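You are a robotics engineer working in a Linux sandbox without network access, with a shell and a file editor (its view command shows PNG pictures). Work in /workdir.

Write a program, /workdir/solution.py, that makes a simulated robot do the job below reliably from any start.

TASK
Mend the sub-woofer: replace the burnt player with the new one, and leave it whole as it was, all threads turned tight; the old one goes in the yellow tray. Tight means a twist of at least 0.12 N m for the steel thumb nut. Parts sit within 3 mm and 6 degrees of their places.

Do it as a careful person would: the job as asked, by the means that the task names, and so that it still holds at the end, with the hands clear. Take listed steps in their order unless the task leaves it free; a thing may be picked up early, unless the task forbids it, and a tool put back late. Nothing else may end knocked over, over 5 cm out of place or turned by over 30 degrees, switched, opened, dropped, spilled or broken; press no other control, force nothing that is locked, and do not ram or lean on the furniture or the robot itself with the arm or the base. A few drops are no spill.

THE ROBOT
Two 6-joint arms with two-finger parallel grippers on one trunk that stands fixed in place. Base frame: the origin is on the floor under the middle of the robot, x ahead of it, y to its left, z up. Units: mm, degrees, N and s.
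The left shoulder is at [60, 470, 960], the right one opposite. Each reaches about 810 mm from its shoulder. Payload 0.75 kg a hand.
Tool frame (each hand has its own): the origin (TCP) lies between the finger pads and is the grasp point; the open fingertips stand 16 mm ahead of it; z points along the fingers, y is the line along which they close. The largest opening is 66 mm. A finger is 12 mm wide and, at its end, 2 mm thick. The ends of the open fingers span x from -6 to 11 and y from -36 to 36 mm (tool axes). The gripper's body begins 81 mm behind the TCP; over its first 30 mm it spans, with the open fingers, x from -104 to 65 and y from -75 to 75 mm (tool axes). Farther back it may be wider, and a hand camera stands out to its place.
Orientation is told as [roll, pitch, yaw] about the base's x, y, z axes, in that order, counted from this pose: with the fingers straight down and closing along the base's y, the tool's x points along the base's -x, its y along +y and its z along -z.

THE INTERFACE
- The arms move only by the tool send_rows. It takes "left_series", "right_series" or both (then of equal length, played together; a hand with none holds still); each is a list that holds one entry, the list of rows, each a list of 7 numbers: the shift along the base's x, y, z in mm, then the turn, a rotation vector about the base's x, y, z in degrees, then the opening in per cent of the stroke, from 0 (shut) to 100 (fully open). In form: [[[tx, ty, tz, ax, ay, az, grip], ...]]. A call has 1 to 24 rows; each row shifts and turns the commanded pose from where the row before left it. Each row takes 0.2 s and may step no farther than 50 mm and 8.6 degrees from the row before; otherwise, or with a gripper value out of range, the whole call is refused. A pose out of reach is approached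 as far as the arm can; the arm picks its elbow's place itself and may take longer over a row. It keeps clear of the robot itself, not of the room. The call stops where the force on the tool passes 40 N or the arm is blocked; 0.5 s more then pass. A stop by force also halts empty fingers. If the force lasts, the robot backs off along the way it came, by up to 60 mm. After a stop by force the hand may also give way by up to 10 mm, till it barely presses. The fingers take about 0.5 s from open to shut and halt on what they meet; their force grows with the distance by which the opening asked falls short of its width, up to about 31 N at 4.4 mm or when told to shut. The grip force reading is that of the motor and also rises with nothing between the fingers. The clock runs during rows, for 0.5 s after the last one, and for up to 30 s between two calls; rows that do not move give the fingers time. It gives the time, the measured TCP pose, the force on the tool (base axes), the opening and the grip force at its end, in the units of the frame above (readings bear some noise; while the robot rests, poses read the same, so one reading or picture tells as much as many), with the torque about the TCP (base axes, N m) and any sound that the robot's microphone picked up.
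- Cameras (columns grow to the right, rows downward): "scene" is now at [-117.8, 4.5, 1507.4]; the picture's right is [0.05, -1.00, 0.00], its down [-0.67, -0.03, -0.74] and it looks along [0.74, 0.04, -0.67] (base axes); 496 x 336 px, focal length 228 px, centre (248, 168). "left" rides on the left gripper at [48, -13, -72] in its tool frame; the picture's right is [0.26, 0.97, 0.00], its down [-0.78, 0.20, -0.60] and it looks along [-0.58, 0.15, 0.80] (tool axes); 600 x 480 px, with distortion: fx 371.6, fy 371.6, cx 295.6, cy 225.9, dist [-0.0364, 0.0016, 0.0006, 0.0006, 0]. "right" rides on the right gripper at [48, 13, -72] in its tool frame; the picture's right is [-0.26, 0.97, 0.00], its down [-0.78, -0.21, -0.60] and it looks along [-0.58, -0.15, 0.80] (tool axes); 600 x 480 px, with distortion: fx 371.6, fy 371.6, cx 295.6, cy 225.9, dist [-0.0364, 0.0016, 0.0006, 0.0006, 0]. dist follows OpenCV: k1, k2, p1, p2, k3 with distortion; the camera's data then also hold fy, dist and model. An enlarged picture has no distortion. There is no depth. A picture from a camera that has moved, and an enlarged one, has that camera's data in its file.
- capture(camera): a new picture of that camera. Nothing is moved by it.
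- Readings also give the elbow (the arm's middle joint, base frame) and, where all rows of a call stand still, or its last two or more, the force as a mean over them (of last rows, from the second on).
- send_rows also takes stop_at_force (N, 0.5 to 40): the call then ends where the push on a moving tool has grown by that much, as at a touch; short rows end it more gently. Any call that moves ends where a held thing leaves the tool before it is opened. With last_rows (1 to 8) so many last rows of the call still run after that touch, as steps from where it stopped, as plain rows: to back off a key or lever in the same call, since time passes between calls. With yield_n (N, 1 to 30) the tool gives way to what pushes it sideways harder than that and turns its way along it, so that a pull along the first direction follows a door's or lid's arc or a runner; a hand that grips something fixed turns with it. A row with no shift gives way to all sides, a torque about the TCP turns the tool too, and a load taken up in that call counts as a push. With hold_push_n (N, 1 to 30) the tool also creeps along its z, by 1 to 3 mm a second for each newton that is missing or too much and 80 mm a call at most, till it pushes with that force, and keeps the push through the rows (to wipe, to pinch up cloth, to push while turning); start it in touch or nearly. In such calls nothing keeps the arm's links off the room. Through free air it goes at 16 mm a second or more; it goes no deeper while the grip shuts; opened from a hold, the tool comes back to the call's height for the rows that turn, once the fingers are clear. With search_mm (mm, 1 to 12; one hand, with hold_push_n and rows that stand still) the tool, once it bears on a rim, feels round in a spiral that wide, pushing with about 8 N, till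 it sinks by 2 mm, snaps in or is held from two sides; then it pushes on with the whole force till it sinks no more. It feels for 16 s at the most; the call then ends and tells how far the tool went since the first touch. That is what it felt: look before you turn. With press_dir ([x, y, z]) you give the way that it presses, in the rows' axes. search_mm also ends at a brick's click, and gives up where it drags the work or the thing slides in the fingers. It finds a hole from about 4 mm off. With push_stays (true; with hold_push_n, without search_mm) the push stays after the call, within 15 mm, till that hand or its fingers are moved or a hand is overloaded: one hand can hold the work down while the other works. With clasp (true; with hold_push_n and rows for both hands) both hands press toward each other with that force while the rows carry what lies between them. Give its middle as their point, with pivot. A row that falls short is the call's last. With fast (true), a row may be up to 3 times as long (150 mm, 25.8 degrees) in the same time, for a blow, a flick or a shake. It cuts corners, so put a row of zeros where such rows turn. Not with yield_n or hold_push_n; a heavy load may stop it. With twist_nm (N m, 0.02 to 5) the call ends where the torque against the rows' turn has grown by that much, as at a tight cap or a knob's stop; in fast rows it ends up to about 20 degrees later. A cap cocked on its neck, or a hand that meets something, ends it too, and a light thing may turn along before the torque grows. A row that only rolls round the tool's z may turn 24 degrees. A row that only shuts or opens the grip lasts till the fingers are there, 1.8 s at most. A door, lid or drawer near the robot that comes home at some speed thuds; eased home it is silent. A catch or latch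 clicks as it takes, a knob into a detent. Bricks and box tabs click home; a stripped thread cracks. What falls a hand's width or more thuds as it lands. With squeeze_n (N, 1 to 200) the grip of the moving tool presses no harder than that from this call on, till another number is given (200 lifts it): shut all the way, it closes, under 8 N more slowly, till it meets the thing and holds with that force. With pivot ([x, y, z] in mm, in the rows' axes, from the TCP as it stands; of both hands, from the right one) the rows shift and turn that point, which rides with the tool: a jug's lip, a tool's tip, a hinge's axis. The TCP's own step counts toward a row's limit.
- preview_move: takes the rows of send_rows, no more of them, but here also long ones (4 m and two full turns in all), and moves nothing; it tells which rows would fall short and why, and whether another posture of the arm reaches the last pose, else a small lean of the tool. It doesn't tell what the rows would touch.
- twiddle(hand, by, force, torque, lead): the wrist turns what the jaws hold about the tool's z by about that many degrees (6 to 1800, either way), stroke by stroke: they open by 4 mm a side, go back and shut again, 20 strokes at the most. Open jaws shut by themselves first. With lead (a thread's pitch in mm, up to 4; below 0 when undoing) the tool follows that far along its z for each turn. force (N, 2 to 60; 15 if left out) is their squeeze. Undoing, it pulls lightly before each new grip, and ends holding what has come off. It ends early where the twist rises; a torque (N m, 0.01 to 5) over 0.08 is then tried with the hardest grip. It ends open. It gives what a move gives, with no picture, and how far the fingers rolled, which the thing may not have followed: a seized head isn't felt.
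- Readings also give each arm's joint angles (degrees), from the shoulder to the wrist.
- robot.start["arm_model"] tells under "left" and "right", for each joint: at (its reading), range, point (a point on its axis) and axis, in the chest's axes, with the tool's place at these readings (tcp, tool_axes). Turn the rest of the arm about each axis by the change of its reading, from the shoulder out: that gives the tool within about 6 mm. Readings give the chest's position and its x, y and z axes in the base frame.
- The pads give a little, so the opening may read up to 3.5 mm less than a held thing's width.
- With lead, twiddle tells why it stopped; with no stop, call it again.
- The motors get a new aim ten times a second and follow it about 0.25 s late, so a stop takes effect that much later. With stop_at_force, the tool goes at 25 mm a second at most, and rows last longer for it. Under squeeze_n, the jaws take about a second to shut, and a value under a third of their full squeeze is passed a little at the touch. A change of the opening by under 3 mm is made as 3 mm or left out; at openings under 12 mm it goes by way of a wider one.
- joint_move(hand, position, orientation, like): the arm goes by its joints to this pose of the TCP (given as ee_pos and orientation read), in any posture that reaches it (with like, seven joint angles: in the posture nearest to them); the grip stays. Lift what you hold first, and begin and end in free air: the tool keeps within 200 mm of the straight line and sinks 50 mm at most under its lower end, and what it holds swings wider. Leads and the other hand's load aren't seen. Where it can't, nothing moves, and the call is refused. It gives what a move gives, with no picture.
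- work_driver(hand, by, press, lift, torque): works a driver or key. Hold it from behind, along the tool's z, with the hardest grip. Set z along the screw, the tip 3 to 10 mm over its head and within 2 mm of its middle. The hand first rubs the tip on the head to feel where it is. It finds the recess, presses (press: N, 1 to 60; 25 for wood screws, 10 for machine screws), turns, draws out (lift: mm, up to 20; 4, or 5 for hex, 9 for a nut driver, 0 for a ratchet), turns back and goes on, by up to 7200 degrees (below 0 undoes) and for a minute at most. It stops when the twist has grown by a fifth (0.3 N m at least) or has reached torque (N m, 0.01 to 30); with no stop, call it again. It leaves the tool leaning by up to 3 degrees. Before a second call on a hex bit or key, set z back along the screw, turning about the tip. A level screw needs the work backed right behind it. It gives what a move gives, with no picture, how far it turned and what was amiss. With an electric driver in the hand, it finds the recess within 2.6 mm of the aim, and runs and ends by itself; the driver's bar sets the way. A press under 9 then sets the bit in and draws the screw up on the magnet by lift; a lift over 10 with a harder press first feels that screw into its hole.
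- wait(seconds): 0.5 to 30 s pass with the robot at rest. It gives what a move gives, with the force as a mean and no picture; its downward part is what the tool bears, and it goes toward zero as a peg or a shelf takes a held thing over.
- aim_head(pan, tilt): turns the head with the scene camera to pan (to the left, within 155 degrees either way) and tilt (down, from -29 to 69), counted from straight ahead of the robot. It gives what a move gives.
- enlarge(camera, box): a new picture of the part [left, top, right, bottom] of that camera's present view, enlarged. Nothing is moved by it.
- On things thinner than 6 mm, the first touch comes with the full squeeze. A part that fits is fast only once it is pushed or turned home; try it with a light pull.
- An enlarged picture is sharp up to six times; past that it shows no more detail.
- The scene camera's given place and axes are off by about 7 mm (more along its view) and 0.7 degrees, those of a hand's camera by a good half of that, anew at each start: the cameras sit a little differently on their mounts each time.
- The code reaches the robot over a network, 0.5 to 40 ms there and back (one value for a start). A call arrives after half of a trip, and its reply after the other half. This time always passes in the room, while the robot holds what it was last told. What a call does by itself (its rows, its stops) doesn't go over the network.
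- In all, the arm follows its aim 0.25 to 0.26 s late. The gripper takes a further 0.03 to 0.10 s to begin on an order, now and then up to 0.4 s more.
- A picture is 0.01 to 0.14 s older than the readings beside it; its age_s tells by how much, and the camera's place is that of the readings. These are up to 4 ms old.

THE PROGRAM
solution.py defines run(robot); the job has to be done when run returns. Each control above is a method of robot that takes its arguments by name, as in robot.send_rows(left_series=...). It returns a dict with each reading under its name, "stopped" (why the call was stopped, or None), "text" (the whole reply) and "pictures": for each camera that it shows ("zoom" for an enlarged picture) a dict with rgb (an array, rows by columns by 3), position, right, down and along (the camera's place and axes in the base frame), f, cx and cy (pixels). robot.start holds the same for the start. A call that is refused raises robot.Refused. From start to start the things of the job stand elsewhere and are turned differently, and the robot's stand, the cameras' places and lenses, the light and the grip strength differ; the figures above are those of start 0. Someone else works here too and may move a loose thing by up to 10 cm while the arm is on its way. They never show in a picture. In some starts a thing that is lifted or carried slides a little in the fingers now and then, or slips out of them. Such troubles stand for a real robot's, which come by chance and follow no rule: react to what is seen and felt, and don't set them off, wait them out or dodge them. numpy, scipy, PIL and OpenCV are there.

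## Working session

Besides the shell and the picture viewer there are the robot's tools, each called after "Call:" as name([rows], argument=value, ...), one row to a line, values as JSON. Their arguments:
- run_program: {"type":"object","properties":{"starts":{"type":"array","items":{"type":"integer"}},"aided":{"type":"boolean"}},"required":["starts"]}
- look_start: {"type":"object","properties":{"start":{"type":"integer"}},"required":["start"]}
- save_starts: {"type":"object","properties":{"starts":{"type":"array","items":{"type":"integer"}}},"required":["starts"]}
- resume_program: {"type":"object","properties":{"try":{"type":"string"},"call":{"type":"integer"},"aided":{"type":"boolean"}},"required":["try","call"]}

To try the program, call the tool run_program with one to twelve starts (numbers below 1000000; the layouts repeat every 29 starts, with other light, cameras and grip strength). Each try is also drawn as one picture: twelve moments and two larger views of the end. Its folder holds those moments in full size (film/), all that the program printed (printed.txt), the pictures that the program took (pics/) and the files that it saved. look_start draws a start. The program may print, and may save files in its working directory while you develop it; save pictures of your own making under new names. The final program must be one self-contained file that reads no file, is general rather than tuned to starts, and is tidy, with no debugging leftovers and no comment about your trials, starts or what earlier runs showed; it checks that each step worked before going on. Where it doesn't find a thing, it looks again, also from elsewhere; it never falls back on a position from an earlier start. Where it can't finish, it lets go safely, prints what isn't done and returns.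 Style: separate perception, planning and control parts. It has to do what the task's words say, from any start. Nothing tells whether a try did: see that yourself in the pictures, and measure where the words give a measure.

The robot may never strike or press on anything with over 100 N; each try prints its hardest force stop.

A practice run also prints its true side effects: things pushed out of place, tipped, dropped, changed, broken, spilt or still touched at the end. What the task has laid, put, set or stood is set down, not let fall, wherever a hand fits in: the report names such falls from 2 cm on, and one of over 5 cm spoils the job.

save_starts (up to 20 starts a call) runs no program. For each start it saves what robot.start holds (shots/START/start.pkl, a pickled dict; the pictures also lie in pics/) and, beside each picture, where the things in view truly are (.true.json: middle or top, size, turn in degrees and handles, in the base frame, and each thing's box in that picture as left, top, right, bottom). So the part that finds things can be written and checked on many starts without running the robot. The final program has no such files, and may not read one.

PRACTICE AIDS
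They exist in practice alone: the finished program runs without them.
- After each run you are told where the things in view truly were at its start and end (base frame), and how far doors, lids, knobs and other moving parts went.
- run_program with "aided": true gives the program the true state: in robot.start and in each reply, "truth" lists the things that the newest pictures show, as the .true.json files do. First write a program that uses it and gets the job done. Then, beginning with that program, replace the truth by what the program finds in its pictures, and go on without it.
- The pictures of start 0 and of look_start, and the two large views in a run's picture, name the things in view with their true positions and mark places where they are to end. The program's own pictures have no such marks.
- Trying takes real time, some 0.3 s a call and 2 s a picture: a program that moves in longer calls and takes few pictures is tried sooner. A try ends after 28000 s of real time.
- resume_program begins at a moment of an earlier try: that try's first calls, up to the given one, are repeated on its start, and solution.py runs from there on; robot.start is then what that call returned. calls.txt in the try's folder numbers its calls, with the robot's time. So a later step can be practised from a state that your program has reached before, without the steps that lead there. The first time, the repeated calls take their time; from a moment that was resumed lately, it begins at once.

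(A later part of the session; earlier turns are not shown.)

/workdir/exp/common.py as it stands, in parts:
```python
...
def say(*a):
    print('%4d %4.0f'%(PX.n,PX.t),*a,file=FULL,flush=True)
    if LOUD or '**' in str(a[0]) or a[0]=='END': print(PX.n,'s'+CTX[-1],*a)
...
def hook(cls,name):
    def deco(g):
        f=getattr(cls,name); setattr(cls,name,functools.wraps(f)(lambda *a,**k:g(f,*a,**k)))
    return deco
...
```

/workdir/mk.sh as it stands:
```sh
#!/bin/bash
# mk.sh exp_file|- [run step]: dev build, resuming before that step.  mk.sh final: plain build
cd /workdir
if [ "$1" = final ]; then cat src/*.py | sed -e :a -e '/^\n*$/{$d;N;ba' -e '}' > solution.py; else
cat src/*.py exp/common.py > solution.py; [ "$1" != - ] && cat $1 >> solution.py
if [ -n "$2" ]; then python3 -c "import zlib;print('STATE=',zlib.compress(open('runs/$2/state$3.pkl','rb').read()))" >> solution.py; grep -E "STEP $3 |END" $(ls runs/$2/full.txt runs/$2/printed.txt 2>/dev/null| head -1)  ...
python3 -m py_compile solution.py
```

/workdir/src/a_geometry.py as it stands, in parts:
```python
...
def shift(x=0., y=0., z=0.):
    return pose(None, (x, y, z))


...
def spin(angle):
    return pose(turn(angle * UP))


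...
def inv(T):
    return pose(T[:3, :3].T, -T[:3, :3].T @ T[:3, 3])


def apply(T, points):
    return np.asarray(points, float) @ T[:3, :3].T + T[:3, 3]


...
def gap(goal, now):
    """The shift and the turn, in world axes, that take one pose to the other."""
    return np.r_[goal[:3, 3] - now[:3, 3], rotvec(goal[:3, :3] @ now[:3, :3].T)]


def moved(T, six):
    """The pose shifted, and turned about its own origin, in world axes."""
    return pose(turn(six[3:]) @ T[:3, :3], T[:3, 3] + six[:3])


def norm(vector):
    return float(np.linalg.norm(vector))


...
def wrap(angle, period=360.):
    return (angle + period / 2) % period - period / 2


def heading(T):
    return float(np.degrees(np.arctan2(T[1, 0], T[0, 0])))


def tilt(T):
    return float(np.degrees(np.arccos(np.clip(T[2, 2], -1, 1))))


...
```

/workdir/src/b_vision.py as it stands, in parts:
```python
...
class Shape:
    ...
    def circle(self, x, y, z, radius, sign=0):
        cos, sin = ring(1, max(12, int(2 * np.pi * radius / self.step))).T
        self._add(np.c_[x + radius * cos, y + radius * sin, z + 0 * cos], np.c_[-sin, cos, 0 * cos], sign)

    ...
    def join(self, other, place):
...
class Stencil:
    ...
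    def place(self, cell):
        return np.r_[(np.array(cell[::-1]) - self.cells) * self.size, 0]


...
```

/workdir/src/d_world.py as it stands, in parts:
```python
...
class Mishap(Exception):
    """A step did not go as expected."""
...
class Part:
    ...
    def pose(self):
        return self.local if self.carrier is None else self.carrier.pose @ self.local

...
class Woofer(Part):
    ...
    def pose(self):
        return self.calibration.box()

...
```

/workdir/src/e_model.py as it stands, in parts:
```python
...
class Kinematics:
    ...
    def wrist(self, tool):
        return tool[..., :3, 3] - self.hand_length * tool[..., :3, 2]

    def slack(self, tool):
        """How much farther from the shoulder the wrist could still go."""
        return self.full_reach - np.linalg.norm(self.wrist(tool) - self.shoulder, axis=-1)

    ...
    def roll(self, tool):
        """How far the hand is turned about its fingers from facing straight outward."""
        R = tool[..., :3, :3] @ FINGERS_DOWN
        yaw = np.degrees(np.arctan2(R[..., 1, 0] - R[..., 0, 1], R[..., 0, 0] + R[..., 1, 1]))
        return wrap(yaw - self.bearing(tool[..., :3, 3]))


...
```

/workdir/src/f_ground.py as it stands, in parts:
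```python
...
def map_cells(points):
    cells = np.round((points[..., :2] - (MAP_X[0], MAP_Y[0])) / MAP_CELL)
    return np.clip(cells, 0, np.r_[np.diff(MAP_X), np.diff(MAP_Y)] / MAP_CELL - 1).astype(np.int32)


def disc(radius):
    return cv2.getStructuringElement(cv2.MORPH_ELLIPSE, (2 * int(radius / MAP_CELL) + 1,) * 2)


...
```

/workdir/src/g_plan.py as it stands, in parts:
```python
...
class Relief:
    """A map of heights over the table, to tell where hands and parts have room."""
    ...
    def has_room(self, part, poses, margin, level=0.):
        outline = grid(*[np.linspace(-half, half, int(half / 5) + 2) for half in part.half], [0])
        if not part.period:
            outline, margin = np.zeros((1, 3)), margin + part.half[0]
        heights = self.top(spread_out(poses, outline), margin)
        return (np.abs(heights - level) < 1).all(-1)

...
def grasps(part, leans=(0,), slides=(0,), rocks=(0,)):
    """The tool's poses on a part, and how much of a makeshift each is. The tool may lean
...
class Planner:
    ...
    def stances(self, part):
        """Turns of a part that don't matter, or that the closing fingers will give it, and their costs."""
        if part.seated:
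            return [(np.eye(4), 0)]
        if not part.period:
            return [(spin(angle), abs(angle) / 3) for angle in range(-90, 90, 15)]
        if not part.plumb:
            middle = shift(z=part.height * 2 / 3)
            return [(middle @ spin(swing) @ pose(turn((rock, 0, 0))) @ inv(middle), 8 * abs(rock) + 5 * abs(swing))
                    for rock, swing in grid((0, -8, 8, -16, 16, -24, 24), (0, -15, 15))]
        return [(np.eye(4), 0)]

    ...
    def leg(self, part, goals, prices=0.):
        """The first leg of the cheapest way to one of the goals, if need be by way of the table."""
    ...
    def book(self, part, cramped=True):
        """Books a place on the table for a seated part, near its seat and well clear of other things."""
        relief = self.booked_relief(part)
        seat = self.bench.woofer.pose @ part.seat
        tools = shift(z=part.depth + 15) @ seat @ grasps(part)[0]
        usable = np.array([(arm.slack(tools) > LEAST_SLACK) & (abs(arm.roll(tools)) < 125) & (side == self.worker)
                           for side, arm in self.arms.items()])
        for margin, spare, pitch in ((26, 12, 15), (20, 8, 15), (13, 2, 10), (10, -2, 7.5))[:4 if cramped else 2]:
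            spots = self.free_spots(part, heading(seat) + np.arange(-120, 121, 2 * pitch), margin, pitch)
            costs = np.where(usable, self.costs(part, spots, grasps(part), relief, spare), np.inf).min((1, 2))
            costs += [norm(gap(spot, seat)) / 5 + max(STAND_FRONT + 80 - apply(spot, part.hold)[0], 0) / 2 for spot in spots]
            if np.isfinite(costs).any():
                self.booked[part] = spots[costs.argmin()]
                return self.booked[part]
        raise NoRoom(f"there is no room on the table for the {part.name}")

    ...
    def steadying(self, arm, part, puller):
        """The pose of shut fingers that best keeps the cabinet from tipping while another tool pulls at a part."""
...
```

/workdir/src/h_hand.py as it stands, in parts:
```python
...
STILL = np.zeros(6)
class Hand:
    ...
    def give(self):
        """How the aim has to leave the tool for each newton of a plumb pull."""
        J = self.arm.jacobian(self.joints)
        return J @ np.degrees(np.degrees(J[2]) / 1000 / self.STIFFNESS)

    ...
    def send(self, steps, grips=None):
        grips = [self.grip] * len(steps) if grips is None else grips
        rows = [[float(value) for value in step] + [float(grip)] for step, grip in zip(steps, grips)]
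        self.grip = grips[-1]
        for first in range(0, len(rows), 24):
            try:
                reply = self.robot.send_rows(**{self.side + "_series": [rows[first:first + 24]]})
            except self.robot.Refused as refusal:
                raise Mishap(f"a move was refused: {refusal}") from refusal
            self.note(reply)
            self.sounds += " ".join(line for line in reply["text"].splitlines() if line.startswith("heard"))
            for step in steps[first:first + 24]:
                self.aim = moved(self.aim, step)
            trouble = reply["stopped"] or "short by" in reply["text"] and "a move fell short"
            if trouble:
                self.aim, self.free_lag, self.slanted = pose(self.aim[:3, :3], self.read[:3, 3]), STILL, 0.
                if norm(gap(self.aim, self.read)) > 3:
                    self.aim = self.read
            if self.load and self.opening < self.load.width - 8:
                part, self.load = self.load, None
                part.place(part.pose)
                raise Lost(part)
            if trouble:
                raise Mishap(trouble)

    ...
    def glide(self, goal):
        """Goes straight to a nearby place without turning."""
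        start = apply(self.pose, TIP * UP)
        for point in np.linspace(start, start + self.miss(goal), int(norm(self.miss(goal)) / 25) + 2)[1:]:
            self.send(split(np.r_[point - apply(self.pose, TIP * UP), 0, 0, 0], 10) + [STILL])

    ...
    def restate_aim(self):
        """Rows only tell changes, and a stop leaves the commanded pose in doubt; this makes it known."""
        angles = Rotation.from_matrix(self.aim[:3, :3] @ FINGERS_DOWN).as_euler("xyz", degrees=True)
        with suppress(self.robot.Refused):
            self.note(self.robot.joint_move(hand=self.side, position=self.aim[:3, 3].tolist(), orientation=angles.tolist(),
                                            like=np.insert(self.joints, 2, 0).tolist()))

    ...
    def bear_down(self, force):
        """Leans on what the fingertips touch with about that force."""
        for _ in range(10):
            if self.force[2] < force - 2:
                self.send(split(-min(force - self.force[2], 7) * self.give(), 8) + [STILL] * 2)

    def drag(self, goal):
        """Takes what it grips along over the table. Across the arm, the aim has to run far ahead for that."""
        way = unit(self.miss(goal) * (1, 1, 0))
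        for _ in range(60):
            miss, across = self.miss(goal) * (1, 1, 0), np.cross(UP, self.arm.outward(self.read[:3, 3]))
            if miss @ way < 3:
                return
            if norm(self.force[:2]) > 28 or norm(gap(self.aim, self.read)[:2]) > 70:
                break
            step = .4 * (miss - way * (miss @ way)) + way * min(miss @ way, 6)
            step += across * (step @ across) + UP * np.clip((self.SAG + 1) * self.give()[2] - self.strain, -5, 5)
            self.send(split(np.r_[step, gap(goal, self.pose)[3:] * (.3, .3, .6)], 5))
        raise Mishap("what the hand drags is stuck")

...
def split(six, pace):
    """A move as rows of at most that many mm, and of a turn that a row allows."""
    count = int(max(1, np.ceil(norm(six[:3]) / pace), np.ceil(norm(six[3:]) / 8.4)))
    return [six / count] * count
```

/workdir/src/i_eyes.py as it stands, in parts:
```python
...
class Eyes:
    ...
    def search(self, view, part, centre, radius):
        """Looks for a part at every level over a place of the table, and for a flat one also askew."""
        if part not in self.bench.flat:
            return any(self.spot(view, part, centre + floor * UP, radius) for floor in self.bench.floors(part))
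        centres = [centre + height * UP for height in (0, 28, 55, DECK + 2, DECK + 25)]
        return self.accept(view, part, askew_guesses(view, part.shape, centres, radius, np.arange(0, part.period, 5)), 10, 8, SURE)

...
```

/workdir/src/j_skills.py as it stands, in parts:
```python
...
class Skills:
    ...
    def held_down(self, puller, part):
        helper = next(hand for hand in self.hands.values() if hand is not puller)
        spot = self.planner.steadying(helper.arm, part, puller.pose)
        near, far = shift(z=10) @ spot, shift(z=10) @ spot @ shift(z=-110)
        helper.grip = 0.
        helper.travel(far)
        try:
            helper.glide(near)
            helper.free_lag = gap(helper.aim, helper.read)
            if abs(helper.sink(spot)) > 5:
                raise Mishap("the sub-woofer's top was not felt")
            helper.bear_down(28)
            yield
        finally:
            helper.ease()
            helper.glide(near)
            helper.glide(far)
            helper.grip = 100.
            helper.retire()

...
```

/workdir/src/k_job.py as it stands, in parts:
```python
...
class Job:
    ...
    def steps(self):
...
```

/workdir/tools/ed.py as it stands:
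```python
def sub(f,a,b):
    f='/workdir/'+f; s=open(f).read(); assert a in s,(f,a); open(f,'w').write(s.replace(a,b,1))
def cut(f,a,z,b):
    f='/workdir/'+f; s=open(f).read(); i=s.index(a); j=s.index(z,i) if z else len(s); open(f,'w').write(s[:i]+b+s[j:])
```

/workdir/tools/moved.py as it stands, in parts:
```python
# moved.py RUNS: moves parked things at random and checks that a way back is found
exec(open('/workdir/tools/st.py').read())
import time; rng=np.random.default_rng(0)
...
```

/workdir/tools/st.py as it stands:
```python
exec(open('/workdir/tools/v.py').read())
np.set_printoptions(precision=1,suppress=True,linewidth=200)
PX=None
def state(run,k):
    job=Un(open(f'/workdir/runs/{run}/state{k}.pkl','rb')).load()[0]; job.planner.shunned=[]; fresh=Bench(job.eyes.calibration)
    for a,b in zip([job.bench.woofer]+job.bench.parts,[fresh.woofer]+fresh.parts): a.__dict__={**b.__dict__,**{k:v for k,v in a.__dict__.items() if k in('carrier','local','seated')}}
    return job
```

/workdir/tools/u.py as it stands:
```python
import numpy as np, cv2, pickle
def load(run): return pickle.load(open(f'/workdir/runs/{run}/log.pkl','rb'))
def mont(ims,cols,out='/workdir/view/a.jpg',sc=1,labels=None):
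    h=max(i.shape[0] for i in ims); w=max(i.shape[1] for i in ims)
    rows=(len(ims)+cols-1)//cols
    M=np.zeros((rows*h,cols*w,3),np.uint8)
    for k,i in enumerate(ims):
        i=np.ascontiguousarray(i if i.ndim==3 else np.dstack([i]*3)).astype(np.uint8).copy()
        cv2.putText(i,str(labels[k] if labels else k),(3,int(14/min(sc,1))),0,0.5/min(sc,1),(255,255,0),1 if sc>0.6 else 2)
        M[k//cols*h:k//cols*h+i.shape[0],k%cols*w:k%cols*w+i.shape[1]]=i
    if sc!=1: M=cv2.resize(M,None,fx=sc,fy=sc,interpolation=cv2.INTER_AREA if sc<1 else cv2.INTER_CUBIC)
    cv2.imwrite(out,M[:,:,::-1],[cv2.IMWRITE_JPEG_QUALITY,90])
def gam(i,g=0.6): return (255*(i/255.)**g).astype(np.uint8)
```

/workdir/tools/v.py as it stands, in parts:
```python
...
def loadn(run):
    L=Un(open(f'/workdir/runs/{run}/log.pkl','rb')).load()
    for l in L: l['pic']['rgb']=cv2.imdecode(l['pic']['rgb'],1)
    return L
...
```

```bash
cd /workdir && cat src/f_ground.py && cat > tools/mc.py <<'E'
# mc.py RUNS: moves the parked panel at random (only known things block) and draws where no way is found
exec(open('/workdir/tools/st.py').read())
import time; rng=np.random.default_rng(0); ims=[]
for run in sys.argv[1:]:
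    job=state(run,15); b=job.bench; P=job.planner; p=b.panel; T0=p.pose; s=''; t=time.time()
    H=Relief(b).heights; im=cv2.cvtColor(np.clip(np.sqrt(H)*18,0,255).astype(np.uint8),cv2.COLOR_GRAY2RGB)
    g0=b.ground; b.ground=cv2.erode(np.where(g0>20,g0,0).astype(g0.dtype),disc(25)); R=Relief(b,p); b.ground=g0
    for _ in range(300):
        if len(s)>=12: break
        a=rng.uniform(0,6.3); T=shift(*rng.uniform(50,100)*np.array([np.cos(a),np.sin(a)]))@T0
        if not R.has_room(p,T[None],0)[0]: continue
        p.place(T)
        try:
            for n in range(1,5):
                g=P.leg(p,[b.woofer.pose@p.seat]); p.place(g.target)
                if g.last: break
            s+=str(n)
        except Mishap: s+='X'
        cv2.circle(im,tuple(int(v) for v in map_cells(apply(T,p.hold))),3,(255,0,0) if s[-1]=='X' else (0,255,0),-1)
    print(run[4:],T0[:2,3],round(heading(T0)),s,'%.0fs'%(time.time()-t)); ims.append(np.ascontiguousarray(np.swapaxes(im,0,1)[::-1,::-1][:,:520]))
mont(ims,4,sc=.6,labels=sys.argv[1:])
E
python3 tools/mc.py 050_start{31,33,36,37,39,40,41,45,47,50,54} 049_start1
```

```text
# ======================================================================================
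# Perception: the table
# ======================================================================================

MAP_X, MAP_Y, MAP_CELL = (100, 800), (-640, 640), 2.
LOW, TALL = 12., 120.  # heights given to what is beside the bare table, and to what stands on it


def map_cells(points):
    cells = np.round((points[..., :2] - (MAP_X[0], MAP_Y[0])) / MAP_CELL)
    return np.clip(cells, 0, np.r_[np.diff(MAP_X), np.diff(MAP_Y)] / MAP_CELL - 1).astype(np.int32)


def disc(radius):
    return cv2.getStructuringElement(cv2.MORPH_ELLIPSE, (2 * int(radius / MAP_CELL) + 1,) * 2)


def cleaned(mask, gaps, specks):
    """The mask with gaps filled and specks removed, each up to that radius."""
    filled = cv2.morphologyEx(mask.astype(np.uint8), cv2.MORPH_CLOSE, disc(gaps))
    return cv2.morphologyEx(filled, cv2.MORPH_OPEN, disc(specks))


def ground_map(view, things, table):
    """A map that is 0 on bare table. What the known things hide is taken to be bare."""
    rgb, seen = view.overhead(np.arange(*MAP_X, MAP_CELL), np.arange(*MAP_Y, MAP_CELL), table)
    eye, known = view.pose[:3, 3], np.zeros(seen.shape, np.uint8)
    for thing in things:
        corners = apply(thing.pose, np.concatenate(thing.shape.corners))
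        behind = eye + (corners - eye) * (eye[2] - table) / (eye[2] - corners[:, 2:])
        cv2.fillConvexPoly(known, cv2.convexHull(map_cells(behind)), 1)
    known = cv2.dilate(known, disc(16))

    shades = np.log(cv2.GaussianBlur(rgb.astype(np.float32), (0, 0), 1) + 10)
    plain = seen & (np.hypot(*gradients(shades, .6)).max(-1) < .025) & (known == 0)
    beside = plain & (cv2.dilate(known, disc(30)) > 0)
    unlike = shades - np.median(shades[beside], 0)
    alike = seen & (np.ptp(unlike, axis=-1) < .07) & (np.abs(unlike.mean(-1)) < .45)
    _, labels = cv2.connectedComponents(cleaned(plain & alike | known, 2, 18))
    bare = (labels == np.bincount(labels[labels > 0]).argmax()).astype(np.uint8)

    top = cv2.fillConvexPoly(np.zeros_like(bare), cv2.convexHull(cv2.findNonZero(bare)), 1)
    soft = np.abs(shades - cv2.GaussianBlur(shades, (0, 0), 2)).max(-1) < .04
    shadows = top & cv2.dilate(known, disc(60)) & soft & seen
    bare = cleaned(bare | shadows, 2, 18)
    flat = bare | cleaned(alike, 8, 40)
    standing = cleaned(np.maximum.accumulate(flat, axis=0) - flat, 0, 16)
    return np.select([bare > 0, standing > 0], [0, TALL], LOW).astype(np.float32)


start31 [384.6 334.2] 3 111111121111 1s
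start33 [400.6 319.7] 2 111111111111 0s
start36 [386.3 334. ] 1 111111111111 0s
start37 [415.6 332.3] 1 111111111111 0s
start39 [355.6 320. ] 91 111111111111 0s
start40 [548.9 348.9] 0 X1X211X21XXX 7s
start41 [368.6 260.1] 6 111111111111 0s
start45 [354.4 319.7] 92 211122211111 2s
start47 [370.5 289.3] 100 111111111111 0s
start50 [369.8 290.3] 99 111111111111 0s
start54 [416.4 363.7] 3 111111111111 0s
start1 [354.9 259.3] 99 111111111111 0s
```

View /workdir/view/a.jpg

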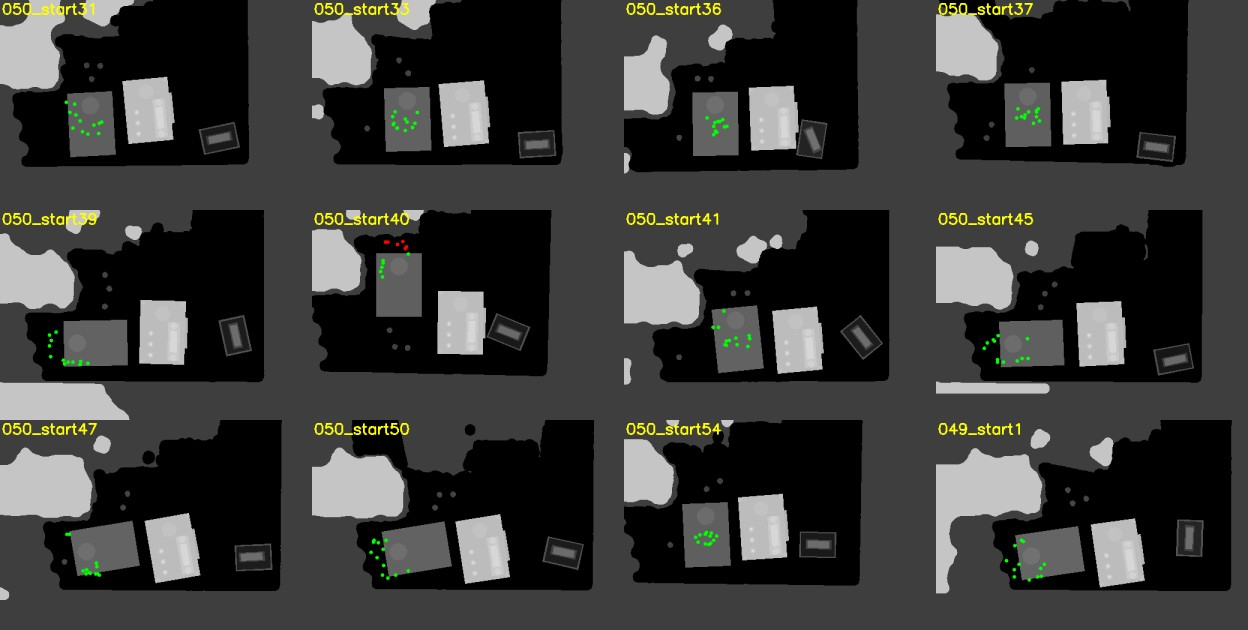

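```bash
cd /workdir && for r in runs/050_start*; do grep twists $r/full.txt | awk -v r=${r#*start} '{$1=$2=$3=""; s=$0; gsub(/\| /,"|",s); n=length(s); print r, n>120?substr(s,n-120):s}'; done; grep -h "short by" runs/0*/full.txt runs/0[0-3]*/printed.txt 2>/dev/null| sed -e 's/^.*! //' | cut -c1-260 | sort | uniq | head -8
```

```text
None left hand out of reach, approached as far as the arm can: row 1 (row 1: the arm is stretched; short by 29.0 mm and 0.0 degrees)
None left hand out of reach, approached as far as the arm can: row 3 (row 3: the arm is stretched; short by 8.0 mm and 0.0 degrees)
None right hand out of reach, approached as far as the arm can: row 12 (row 12: the arm can't take that pose from this posture; short by 28.0 mm and 5.0 degrees)
None right hand out of reach, approached as far as the arm can: row 3 (row 3: the arm would meet the robot's body; short by 3.0 mm and 0.0 degrees)
None right hand out of reach, approached as far as the arm can: row 3 (row 3: the arm would meet the robot's body; short by 4.0 mm and 0.0 degrees)
None right hand out of reach, approached as far as the arm can: row 7 (row 7: the arm can't take that pose from this posture; short by 13.0 mm and 5.0 degrees)
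None right hand out of reach, approached as far as the arm can: row 8 (row 8: the arm can't take that pose from this posture; short by 17.0 mm and 6.0 degrees)
left hand out of reach, approached as far as the arm can: row 1 (row 1: the arm is stretched; short by 29.0 mm and 0.0 degrees)awk: cmd. line:1: {$1=$2=$3=""; s=$0; gsub(/\| /,"|",s); n=length(s); print r, n>120?substr(s,n-120):s}
awk: cmd. line:1:                                                                   ^ syntax error
awk: cmd. line:1: {$1=$2=$3=""; s=$0; gsub(/\| /,"|",s); n=length(s); print r, n>120?substr(s,n-120):s}
awk: cmd. line:1:                                                                   ^ syntax error
awk: cmd. line:1: {$1=$2=$3=""; s=$0; gsub(/\| /,"|",s); n=length(s); print r, n>120?substr(s,n-120):s}
awk: cmd. line:1:                                                                   ^ syntax error
awk: cmd. line:1: {$1=$2=$3=""; s=$0; gsub(/\| /,"|",s); n=length(s); print r, n>120?substr(s,n-120):s}
awk: cmd. line:1:                                                                   ^ syntax error
awk: cmd. line:1: {$1=$2=$3=""; s=$0; gsub(/\| /,"|",s); n=length(s); print r, n>120?substr(s,n-120):s}
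awk: cmd. line:1:                                                                   ^ syntax error
awk: cmd. line:1: {$1=$2=$3=""; s=$0; gsub(/\| /,"|",s); n=length(s); print r, n>120?substr(s,n-120):s}
awk: cmd. line:1:                                                                   ^ syntax error
awk: cmd. line:1: {$1=$2=$3=""; s=$0; gsub(/\| /,"|",s); n=length(s); print r, n>120?substr(s,n-120):s}
awk: cmd. line:1:                                                                   ^ syntax error
awk: cmd. line:1: {$1=$2=$3=""; s=$0; gsub(/\| /,"|",s); n=length(s); print r, n>120?substr(s,n-120):s}
awk: cmd. line:1:                                                                   ^ syntax error
awk: cmd. line:1: {$1=$2=$3=""; s=$0; gsub(/\| /,"|",s); n=length(s); print r, n>120?substr(s,n-120):s}
awk: cmd. line:1:                                                                   ^ syntax error
awk: cmd. line:1: {$1=$2=$3=""; s=$0; gsub(/\| /,"|",s); n=length(s); print r, n>120?substr(s,n-120):s}
awk: cmd. line:1:                                                                   ^ syntax error
awk: cmd. line:1: {$1=$2=$3=""; s=$0; gsub(/\| /,"|",s); n=length(s); print r, n>120?substr(s,n-120):s}
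awk: cmd. line:1:                                                                   ^ syntax error
awk: cmd. line:1: {$1=$2=$3=""; s=$0; gsub(/\| /,"|",s); n=length(s); print r, n>120?substr(s,n-120):s}
awk: cmd. line:1:                                                                   ^ syntax error
```

```bash
cd /workdir && cat > tools/tw.py <<'E'
import sys,glob
for f in sorted(glob.glob('/workdir/runs/%s_*/full.txt'%sys.argv[1])):
    for l in open(f):
        if 'twists' in l: s=l.split('twists')[1].strip().split('| '); print(f.split('start')[1][:-9],len(s),' | '.join(s[-5:]))
E
python3 tools/tw.py 050
```

```text
31 17 12 12 12 9 23 | 11 15 13 5 16 | 11 15 12 12 14 | 9 12 14 12 5 | 9 13
31 9 7 7 9 8 7 | 9 9 9 9 10 | 9 22 21 13 27 | 11 22 17 6 20 | 9 24
33 13 8 6 10 11 26 | 12 14 12 10 25 | 9 15 16 13 11 | 11 13 15 14 9 | 12 11 15
33 9 9 8 8 7 8 | 7 7 8 5 8 | 14 24 14 11 35 | 29 25 17 8 13 | 24
36 14 12 12 9 11 28 | 12 15 12 14 55 | 15 11 14 16 13 | 17 11 6 20 23 | 20
36 10 7 10 10 4 8 | 11 11 10 6 31 | 18 29 10 20 3 | 16 24 12 8 33 | 17 27
37 16 12 6 12 12 20 | 14 13 8 12 30 | 12 15 11 6 25 | 11 14 14 7 16 | 8 15
37 9 8 5 7 4 11 | 7 10 10 9 15 | 8 12 18 31 20 | 8 12 17 20 14 | 13 4 17 23
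39 15 2 7 10 7 15 | 8 11 15 17 26 | 18 13 12 12 32 | 14 17 13 7 30 | 11 19
39 9 3 3 4 9 9 | 5 6 8 8 10 | 11 9 12 16 27 | 12 23 17 12 24 | 9 21
40 17 7 12 12 12 6 | 8 10 16 12 13 | 12 5 12 13 16 | 15 11 12 17 22 | 16
40 10 7 8 4 11 12 | 12 17 26 10 10 | 9 16 18 13 9 | 7 19 20 12 12 | 7 19
41 16 -4 -1 6 10 16 | 12 12 14 15 29 | 15 17 12 12 34 | 13 16 13 6 25 | 12 18
41 10 6 7 8 10 6 | 11 11 11 10 30 | 18 24 12 8 29 | 17 23 14 9 30 | 18 24
45 15 12 14 12 8 22 | 11 13 12 8 20 | 7 12 13 11 9 | 8 12 16 13 13 | 12 8 16
45 9 -0 2 7 2 8 | 3 4 7 9 2 | 9 10 19 4 17 | 8 21 20 11 20 | 7 22
47 19 6 13 12 11 5 | 10 10 14 14 7 | 12 7 13 14 15 | 14 11 10 16 23 | 16
47 9 8 4 0 8 3 | 8 7 10 9 5 | 10 25 21 5 18 | 3 24 20 8 15 | 3 22
50 15 12 13 8 12 27 | 11 14 12 10 19 | 5 14 15 10 11 | 9 12 15 13 13 | 12 3 13 14
50 9 1 3 7 4 6 | 1 5 6 6 9 | 8 8 27 14 5 | 12 7 25 15 5 | 11 12 26
54 12 4 9 11 12 28 | 14 13 12 10 29 | 11 17 15 10 15 | 10 13 19 16 10 | 12 7 17
54 9 2 9 3 8 14 | 7 6 6 11 17 | 17 10 17 27 28 | 31 19 12 23 24 | 29
```

```bash
cd /workdir && cat > tools/nuts.py <<'E'
exec(open('/workdir/tools/v.py').read())
for run in sys.argv[1:]:
    L=loadn(run); out={0:[],1:[]}
    for l in L:
        k=int(l['tag'].split(':')[0]) if l['tag'][0].isdigit() else -1
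        if k in(6,13,14,15) and l['truth'] and 'box' in l:
            by=[t['yaw'] for t in l['truth'] if t['name'].startswith('small sub') and 'yaw' in t]
            for t in l['truth']:
                if 'nut' in t['name'] and 'centre' in t and by and 869<t['centre'][2]<872:
                    i=int(apply(inv(l['box']),t['centre'])[0]>-30); s='%d:%.1f/%d'%(k,t['centre'][2],wrap(t['yaw']-by[0],360))
                    if not out[i] or out[i][-1]!=s and (k>6): out[i].append(s)
    for i in(0,1): print(run[9:],i+1,*out[i][:1],'..',*out[i][-8:])
E
python3 tools/nuts.py 050_start{31,33,36,37,39,40,41,45,47,50,54}; grep twists runs/050_start31/full.txt | head -1;  grep twists runs/050_start47/full.txt | head -1
```

```text
31 1 6:871.0/0 .. 13:870.0/-34 13:871.0/-34 13:870.0/-34 13:871.0/-34 14:871.0/-34 14:870.0/155 14:870.0/53 15:870.0/54
31 2 13:871.0/124 .. 13:871.0/124 13:870.0/-125 13:870.0/80 13:870.0/-59 13:870.0/-73 14:870.0/-72 14:870.0/-73 15:870.0/-72
33 1 6:871.0/0 .. 13:870.0/-58 13:870.0/-59 13:870.0/-58 13:870.0/-59 14:870.0/-59 14:870.0/129 14:870.0/32 15:870.0/32
33 2 13:871.0/-35 .. 13:871.0/-35 13:871.0/66 13:870.0/166 13:870.0/-2 13:870.0/-45 14:870.0/-47 14:870.0/-46 15:870.0/-46
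36 1 6:871.0/0 .. 13:870.0/-62 13:870.0/-61 13:870.0/-62 13:871.0/-62 14:871.0/-62 14:870.0/129 14:870.0/29 15:870.0/29
36 2 13:871.0/-5 .. 13:871.0/-5 13:871.0/95 13:870.0/-166 13:870.0/18 13:870.0/-53 14:870.0/-58 14:870.0/-57 15:870.0/-57
37 1 6:871.0/0 .. 6:871.0/0 14:870.0/-76 14:870.0/113 14:870.0/13 15:870.0/14
37 2 6:871.0/0 .. 6:871.0/0 13:871.0/85 13:870.0/-177 13:870.0/11 13:870.0/-113 14:870.0/-129 14:870.0/-128 15:870.0/-128
39 1 6:871.0/1 .. 13:870.0/-49 13:870.0/-48 13:870.0/-49 13:870.0/-48 14:870.0/-48 14:870.0/138 14:870.0/24 15:870.0/22
39 2 13:871.0/-116 .. 13:871.0/-15 13:870.0/122 13:870.0/-40 13:870.0/-143 14:870.0/-156 14:870.0/-157 14:870.0/-156 15:870.0/-157
40 1 6:871.0/0 .. 13:870.0/-69 13:870.0/-68 13:870.0/-69 13:870.0/-68 14:870.0/-68 14:870.0/118 14:870.0/21 15:870.0/21
40 2 6:871.0/0 .. 13:870.0/122 13:870.0/-42 13:870.0/-128 13:870.0/-142 14:870.0/-144 14:870.0/-145 14:870.0/-144 15:870.0/-144
41 1 6:871.0/0 .. 6:871.0/0 13:870.0/-61 13:870.0/-60 13:870.0/-61 14:870.0/-61 14:870.0/128 14:870.0/29 15:870.0/29
41 2 6:871.0/0 .. 6:871.0/0 13:871.0/84 13:871.0/-131 13:870.0/76 13:870.0/-87 14:870.0/-124 15:870.0/-124
45 1 6:871.0/0 .. 6:871.0/0 13:870.0/-34 13:871.0/-34 13:871.0/-35 14:871.0/-35 14:870.0/152 14:870.0/54 15:870.0/54
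45 2 13:871.0/-104 .. 13:871.0/-104 13:871.0/8 13:870.0/139 13:870.0/-26 13:870.0/-96 14:870.0/-107 14:870.0/-106 15:870.0/-106
47 1 6:871.0/0 .. 13:870.0/-35 13:870.0/-34 13:870.0/-35 13:871.0/-34 14:870.0/-35 14:870.0/151 14:870.0/54 15:870.0/54
47 2 6:871.0/0 .. 6:871.0/0 13:871.0/60 13:870.0/-179 13:870.0/23 13:870.0/-121 13:870.0/-136 14:870.0/-145 15:870.0/-145
50 1 6:871.0/0 .. 13:871.0/-69 13:871.0/-70 13:871.0/-69 13:871.0/-70 14:871.0/-70 14:870.0/121 14:870.0/19 15:870.0/19
50 2 6:871.0/0 .. 6:871.0/0 13:871.0/-79 13:871.0/33 13:870.0/142 13:870.0/-18 13:870.0/-96 14:870.0/-108 15:870.0/-108
54 1 6:871.0/0 .. 6:871.0/0 14:870.0/-54 14:870.0/133 14:870.0/36 15:870.0/36
54 2 6:871.0/0 .. 13:871.0/-141 13:871.0/-40 13:870.0/57 13:870.0/-116 14:870.0/-136 14:870.0/-137 14:870.0/-136 15:870.0/-136
 914 1523   twists -1 -1 1 0 1| 0 4 -1 -2 0| 2 3 -2 -0 -0| 2 -2 4 0 -5| -1 -0 -0 -2 -2| -1 -1 -0 4 1| -1 -3 -0 -2 -1| -4 3 1 1 -3| 1 -4 3 -3 -4| -2 -4 -1 -4 -2| 0 0 6 7 17| 12 10 12 13 27| 12 12 12 9 23| 11 15 13 5 16| 11 15 12 12 14| 9 12 14 12 5| 9 13
 987 1675   twists -1 1 1 -0 -3| -4 -5 -3 -6 -4| -2 0 -4 -2 -1| 1 -2 -2 -0 2| -3 1 -0 -1 -1| 5 -5 0 -1 -0| -4 -1 -2 -3 -6| 2 -3 -3 -5 -2| -1 -5 -1 -2 1| 1 -0 -1 -1 -1| -2 -2 3 3 8| 10 6 10 12 29| 12 12 12 9 15| 11 11 12 7 12| 6 13 12 11 5| 10 10 14 14 7| 12 7 13 14 15| 14 11 10 16 23| 16
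```

```bash
cd /workdir && cat > /tmp/e.py <<'E'
exec(open('/workdir/tools/ed.py').read())
cut('src/h_hand.py','''            for step in steps[first:first + 24]:
                self.aim''','''            if self.load and self.opening''','''            short = re.search(r"row (\\d+).*short by", reply["text"])
            for step in steps[first:first + (int(short[1]) - 1 if short else 24)]:
                self.aim = moved(self.aim, step)
            if reply["stopped"]:
                self.aim, self.free_lag, self.slanted = pose(self.aim[:3, :3], self.read[:3, 3]), STILL, 0.
                if norm(gap(self.aim, self.read)) > 3:
                    self.aim = self.read
''')
sub('src/h_hand.py','''            if trouble:
                raise Mishap(trouble)
''','''            if reply["stopped"] or short:
                raise Mishap(reply["stopped"] or "a move fell short")
''')
cut('src/h_hand.py','''        """Leans on what the fingertips touch''','''    def drag(''','''        """Presses on what the fingertips touch with about that force, or as hard as the arm gets to."""
        with suppress(Mishap):
            for _ in range(10):
                if self.force[2] < force - 2:
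                    self.send(split(-min(force - self.force[2], 7) * self.give(), 8) + [STILL] * 2)

''')
sub('src/j_skills.py','''            helper.glide(far)
            helper.grip''','''            helper.glide(far)
            helper.restate_aim()
            helper.grip''')
sub('src/g_plan.py','''            return [(spin(angle), abs(angle) / 3) for angle in range(-90, 90, 15)]''','''            return [(spin(angle), 25 * bool(angle) + abs(angle) / 3) for angle in range(-90, 90, 15)]''')
sub('src/g_plan.py','''            costs = np.where(usable, self.costs(part, spots, grasps(part), relief, spare), np.inf).min((1, 2))
''','''            if part is self.bench.panel and margin >= 20:  # no leaning hand could fetch it if it were pushed away
                spots = spots[self.arms[self.worker].slack(spots @ grasps(part)[0][0]) > 120]
            costs = np.where(usable, self.costs(part, spots, grasps(part), relief, spare), np.inf).min((1, 2))
''')
E
python3 /tmp/e.py; head -24 src/a_geometry.py
cat > exp/s.py <<'E'
ATTEMPTS=5
@hook(Job,'check_seat')
def _(f,s,h,p):
    g=s.bench.off_seat
    def spy(*a): r=g(*a); say('  seat',p.name,r); return r
    s.bench.off_seat=spy
    try: f(s,h,p)
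    finally: del s.bench.off_seat
E
cat exp/s.py > exp/n.py; cat >> exp/n.py <<'E'
@hook(Job,'screw_on')
def _(f,s,nut,tight):
    f(s,nut,tight)
    if CTX[-1]=='14': f(s,s.bench.nuts[1],True)
E
```

```text
from contextlib import contextmanager, suppress
from copy import copy

import cv2
import numpy as np
from scipy.spatial import cKDTree
from scipy.spatial.transform import Rotation

# ======================================================================================
# Geometry: poses are 4 x 4 matrices, lengths are in mm and angles in degrees
# ======================================================================================

UP = np.array([0., 0., 1.])
FINGERS_DOWN = np.diag([-1., 1., -1.])


def pose(rotation=None, place=(0, 0, 0)):
    T = np.eye(4)
    T[:3, 3] = place
    if rotation is not None:
        T[:3, :3] = rotation
    return T
```

```bash
cd /workdir && sed -i '1i import re' src/a_geometry.py && ./mk.sh exp/n.py && cat > /tmp/a.py <<'E'
exec(open('/workdir/tools/st.py').read())
for run in ('050_start40','050_start36','050_start47','050_start31','049_start1','050_start41'):
    job=state(run,2); b=job.bench; P=job.planner; a=P.arms['right']; o=[]
    for p in b.knobs+[b.panel]:
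        tools=p.pose@grasps(p)[0]; t=tools[np.abs(P.arms['left'].roll(tools)).argmin()]
        T=P.steadying(a,p,t); o+=[a.wrist(T).round(),round(180-tilt(T))]; p.place(shift(700,-600,740))
    print(run,*o)
E
python3 /tmp/a.py; ls -d runs/050* runs/049* runs/048* runs/047* | xargs -n1 basename | xargs -P 2 -n 9 python3 tools/dry.py 2>&1 | cut -c1-170 | grep -E "FAIL|Error|40|11|14|43"
```

```text
050_start40 [351. -59. 986.] 62 [185.  37. 990.] 62 [211.  43. 990.] 62 [ 263.   15. 1010.] 56
050_start36 [392. -48. 990.] 62 [171.  41. 989.] 62 [196.  47. 989.] 62 [ 246.   17. 1009.] 56
050_start47 [ 284. -145.  985.] 62 [136. -51. 988.] 62 [160. -40. 988.] 62 [ 217.  -59. 1008.] 56
050_start31 [339. -51. 985.] 62 [195.  48. 988.] 62 [221.  55. 988.] 62 [ 275.   27. 1008.] 56
049_start1 [ 269. -172.  985.] 62 [121. -80. 989.] 62 [145. -69. 989.] 62 [ 200.  -88. 1009.] 56
050_start41 [ 277. -138.  986.] 62 [129. -47. 990.] 62 [153. -38. 990.] 62 [ 207.  -61. 1010.] 56
l 047_start11 new p:l0/0 slide [-55.  40.] l19 sl63 burnt:l10/0 new p:l0/0 slide [ 59. -34.] l19 sl-2
l 047_start15 slide [-75.  55.] l19 sl58 burnt:l30/0 new p:r30/0> new p:l40/0 slide [ 78. -49.] l19 sl-31
l 047_start27 slide [-40.  40.] l10 sl57 burnt:l19/0 new p:r10/0> new p:l0/0 slide [ 43. -34.] l10 sl3
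l 048_start1 slide [-80. 110.] r30 sl22 burnt:r10/0 new p:r0/0 slide [  83. -104.] r30 sl-109
l 048_start14 slide [-85.  50.] l30 sl63 burnt:l10/0 new p:l40/0 slide [ 88. -44.] l30 sl-31
l 048_start6 slide [-40.  35.] l10 sl56 burnt:l19/0 new p:r10/0> new p:r40/0 slide [ 43. -29.] l10 sl5
l 049_start1 slide [-95. 110.] r30 sl31 burnt:r0/0 new p:r0/0 slide [  98. -104.] r30 sl-109
l 049_start12 new p:l0/0 slide [-40.  35.] l10 sl50 burnt:r19/0 new p:l0/0 slide [ 43. -29.] l10 sl0
l 050_start40 new p:l0/0 slide [-55.  40.] l19 sl62 burnt:l10/0 new p:l0/0 slide [ 59. -34.] l19 sl-2
l 050_start41 new p:l0/0 slide [-40.  35.] l10 sl50 burnt:r19/0 new p:l0/0 slide [ 43. -29.] l10 sl0
l 050_start43 slide [-85.  50.] l30 sl63 burnt:l10/0 new p:l40/0 slide [ 88. -44.] l30 sl-31
l 050_start54 slide [-55.  40.] l19 sl62 burnt:l10/0 new p:l19/7 slide [ 58. -34.] l19 sl-2
```

```bash
cd /workdir && ./mk.sh exp/n.py
```

```text
(no output)
```

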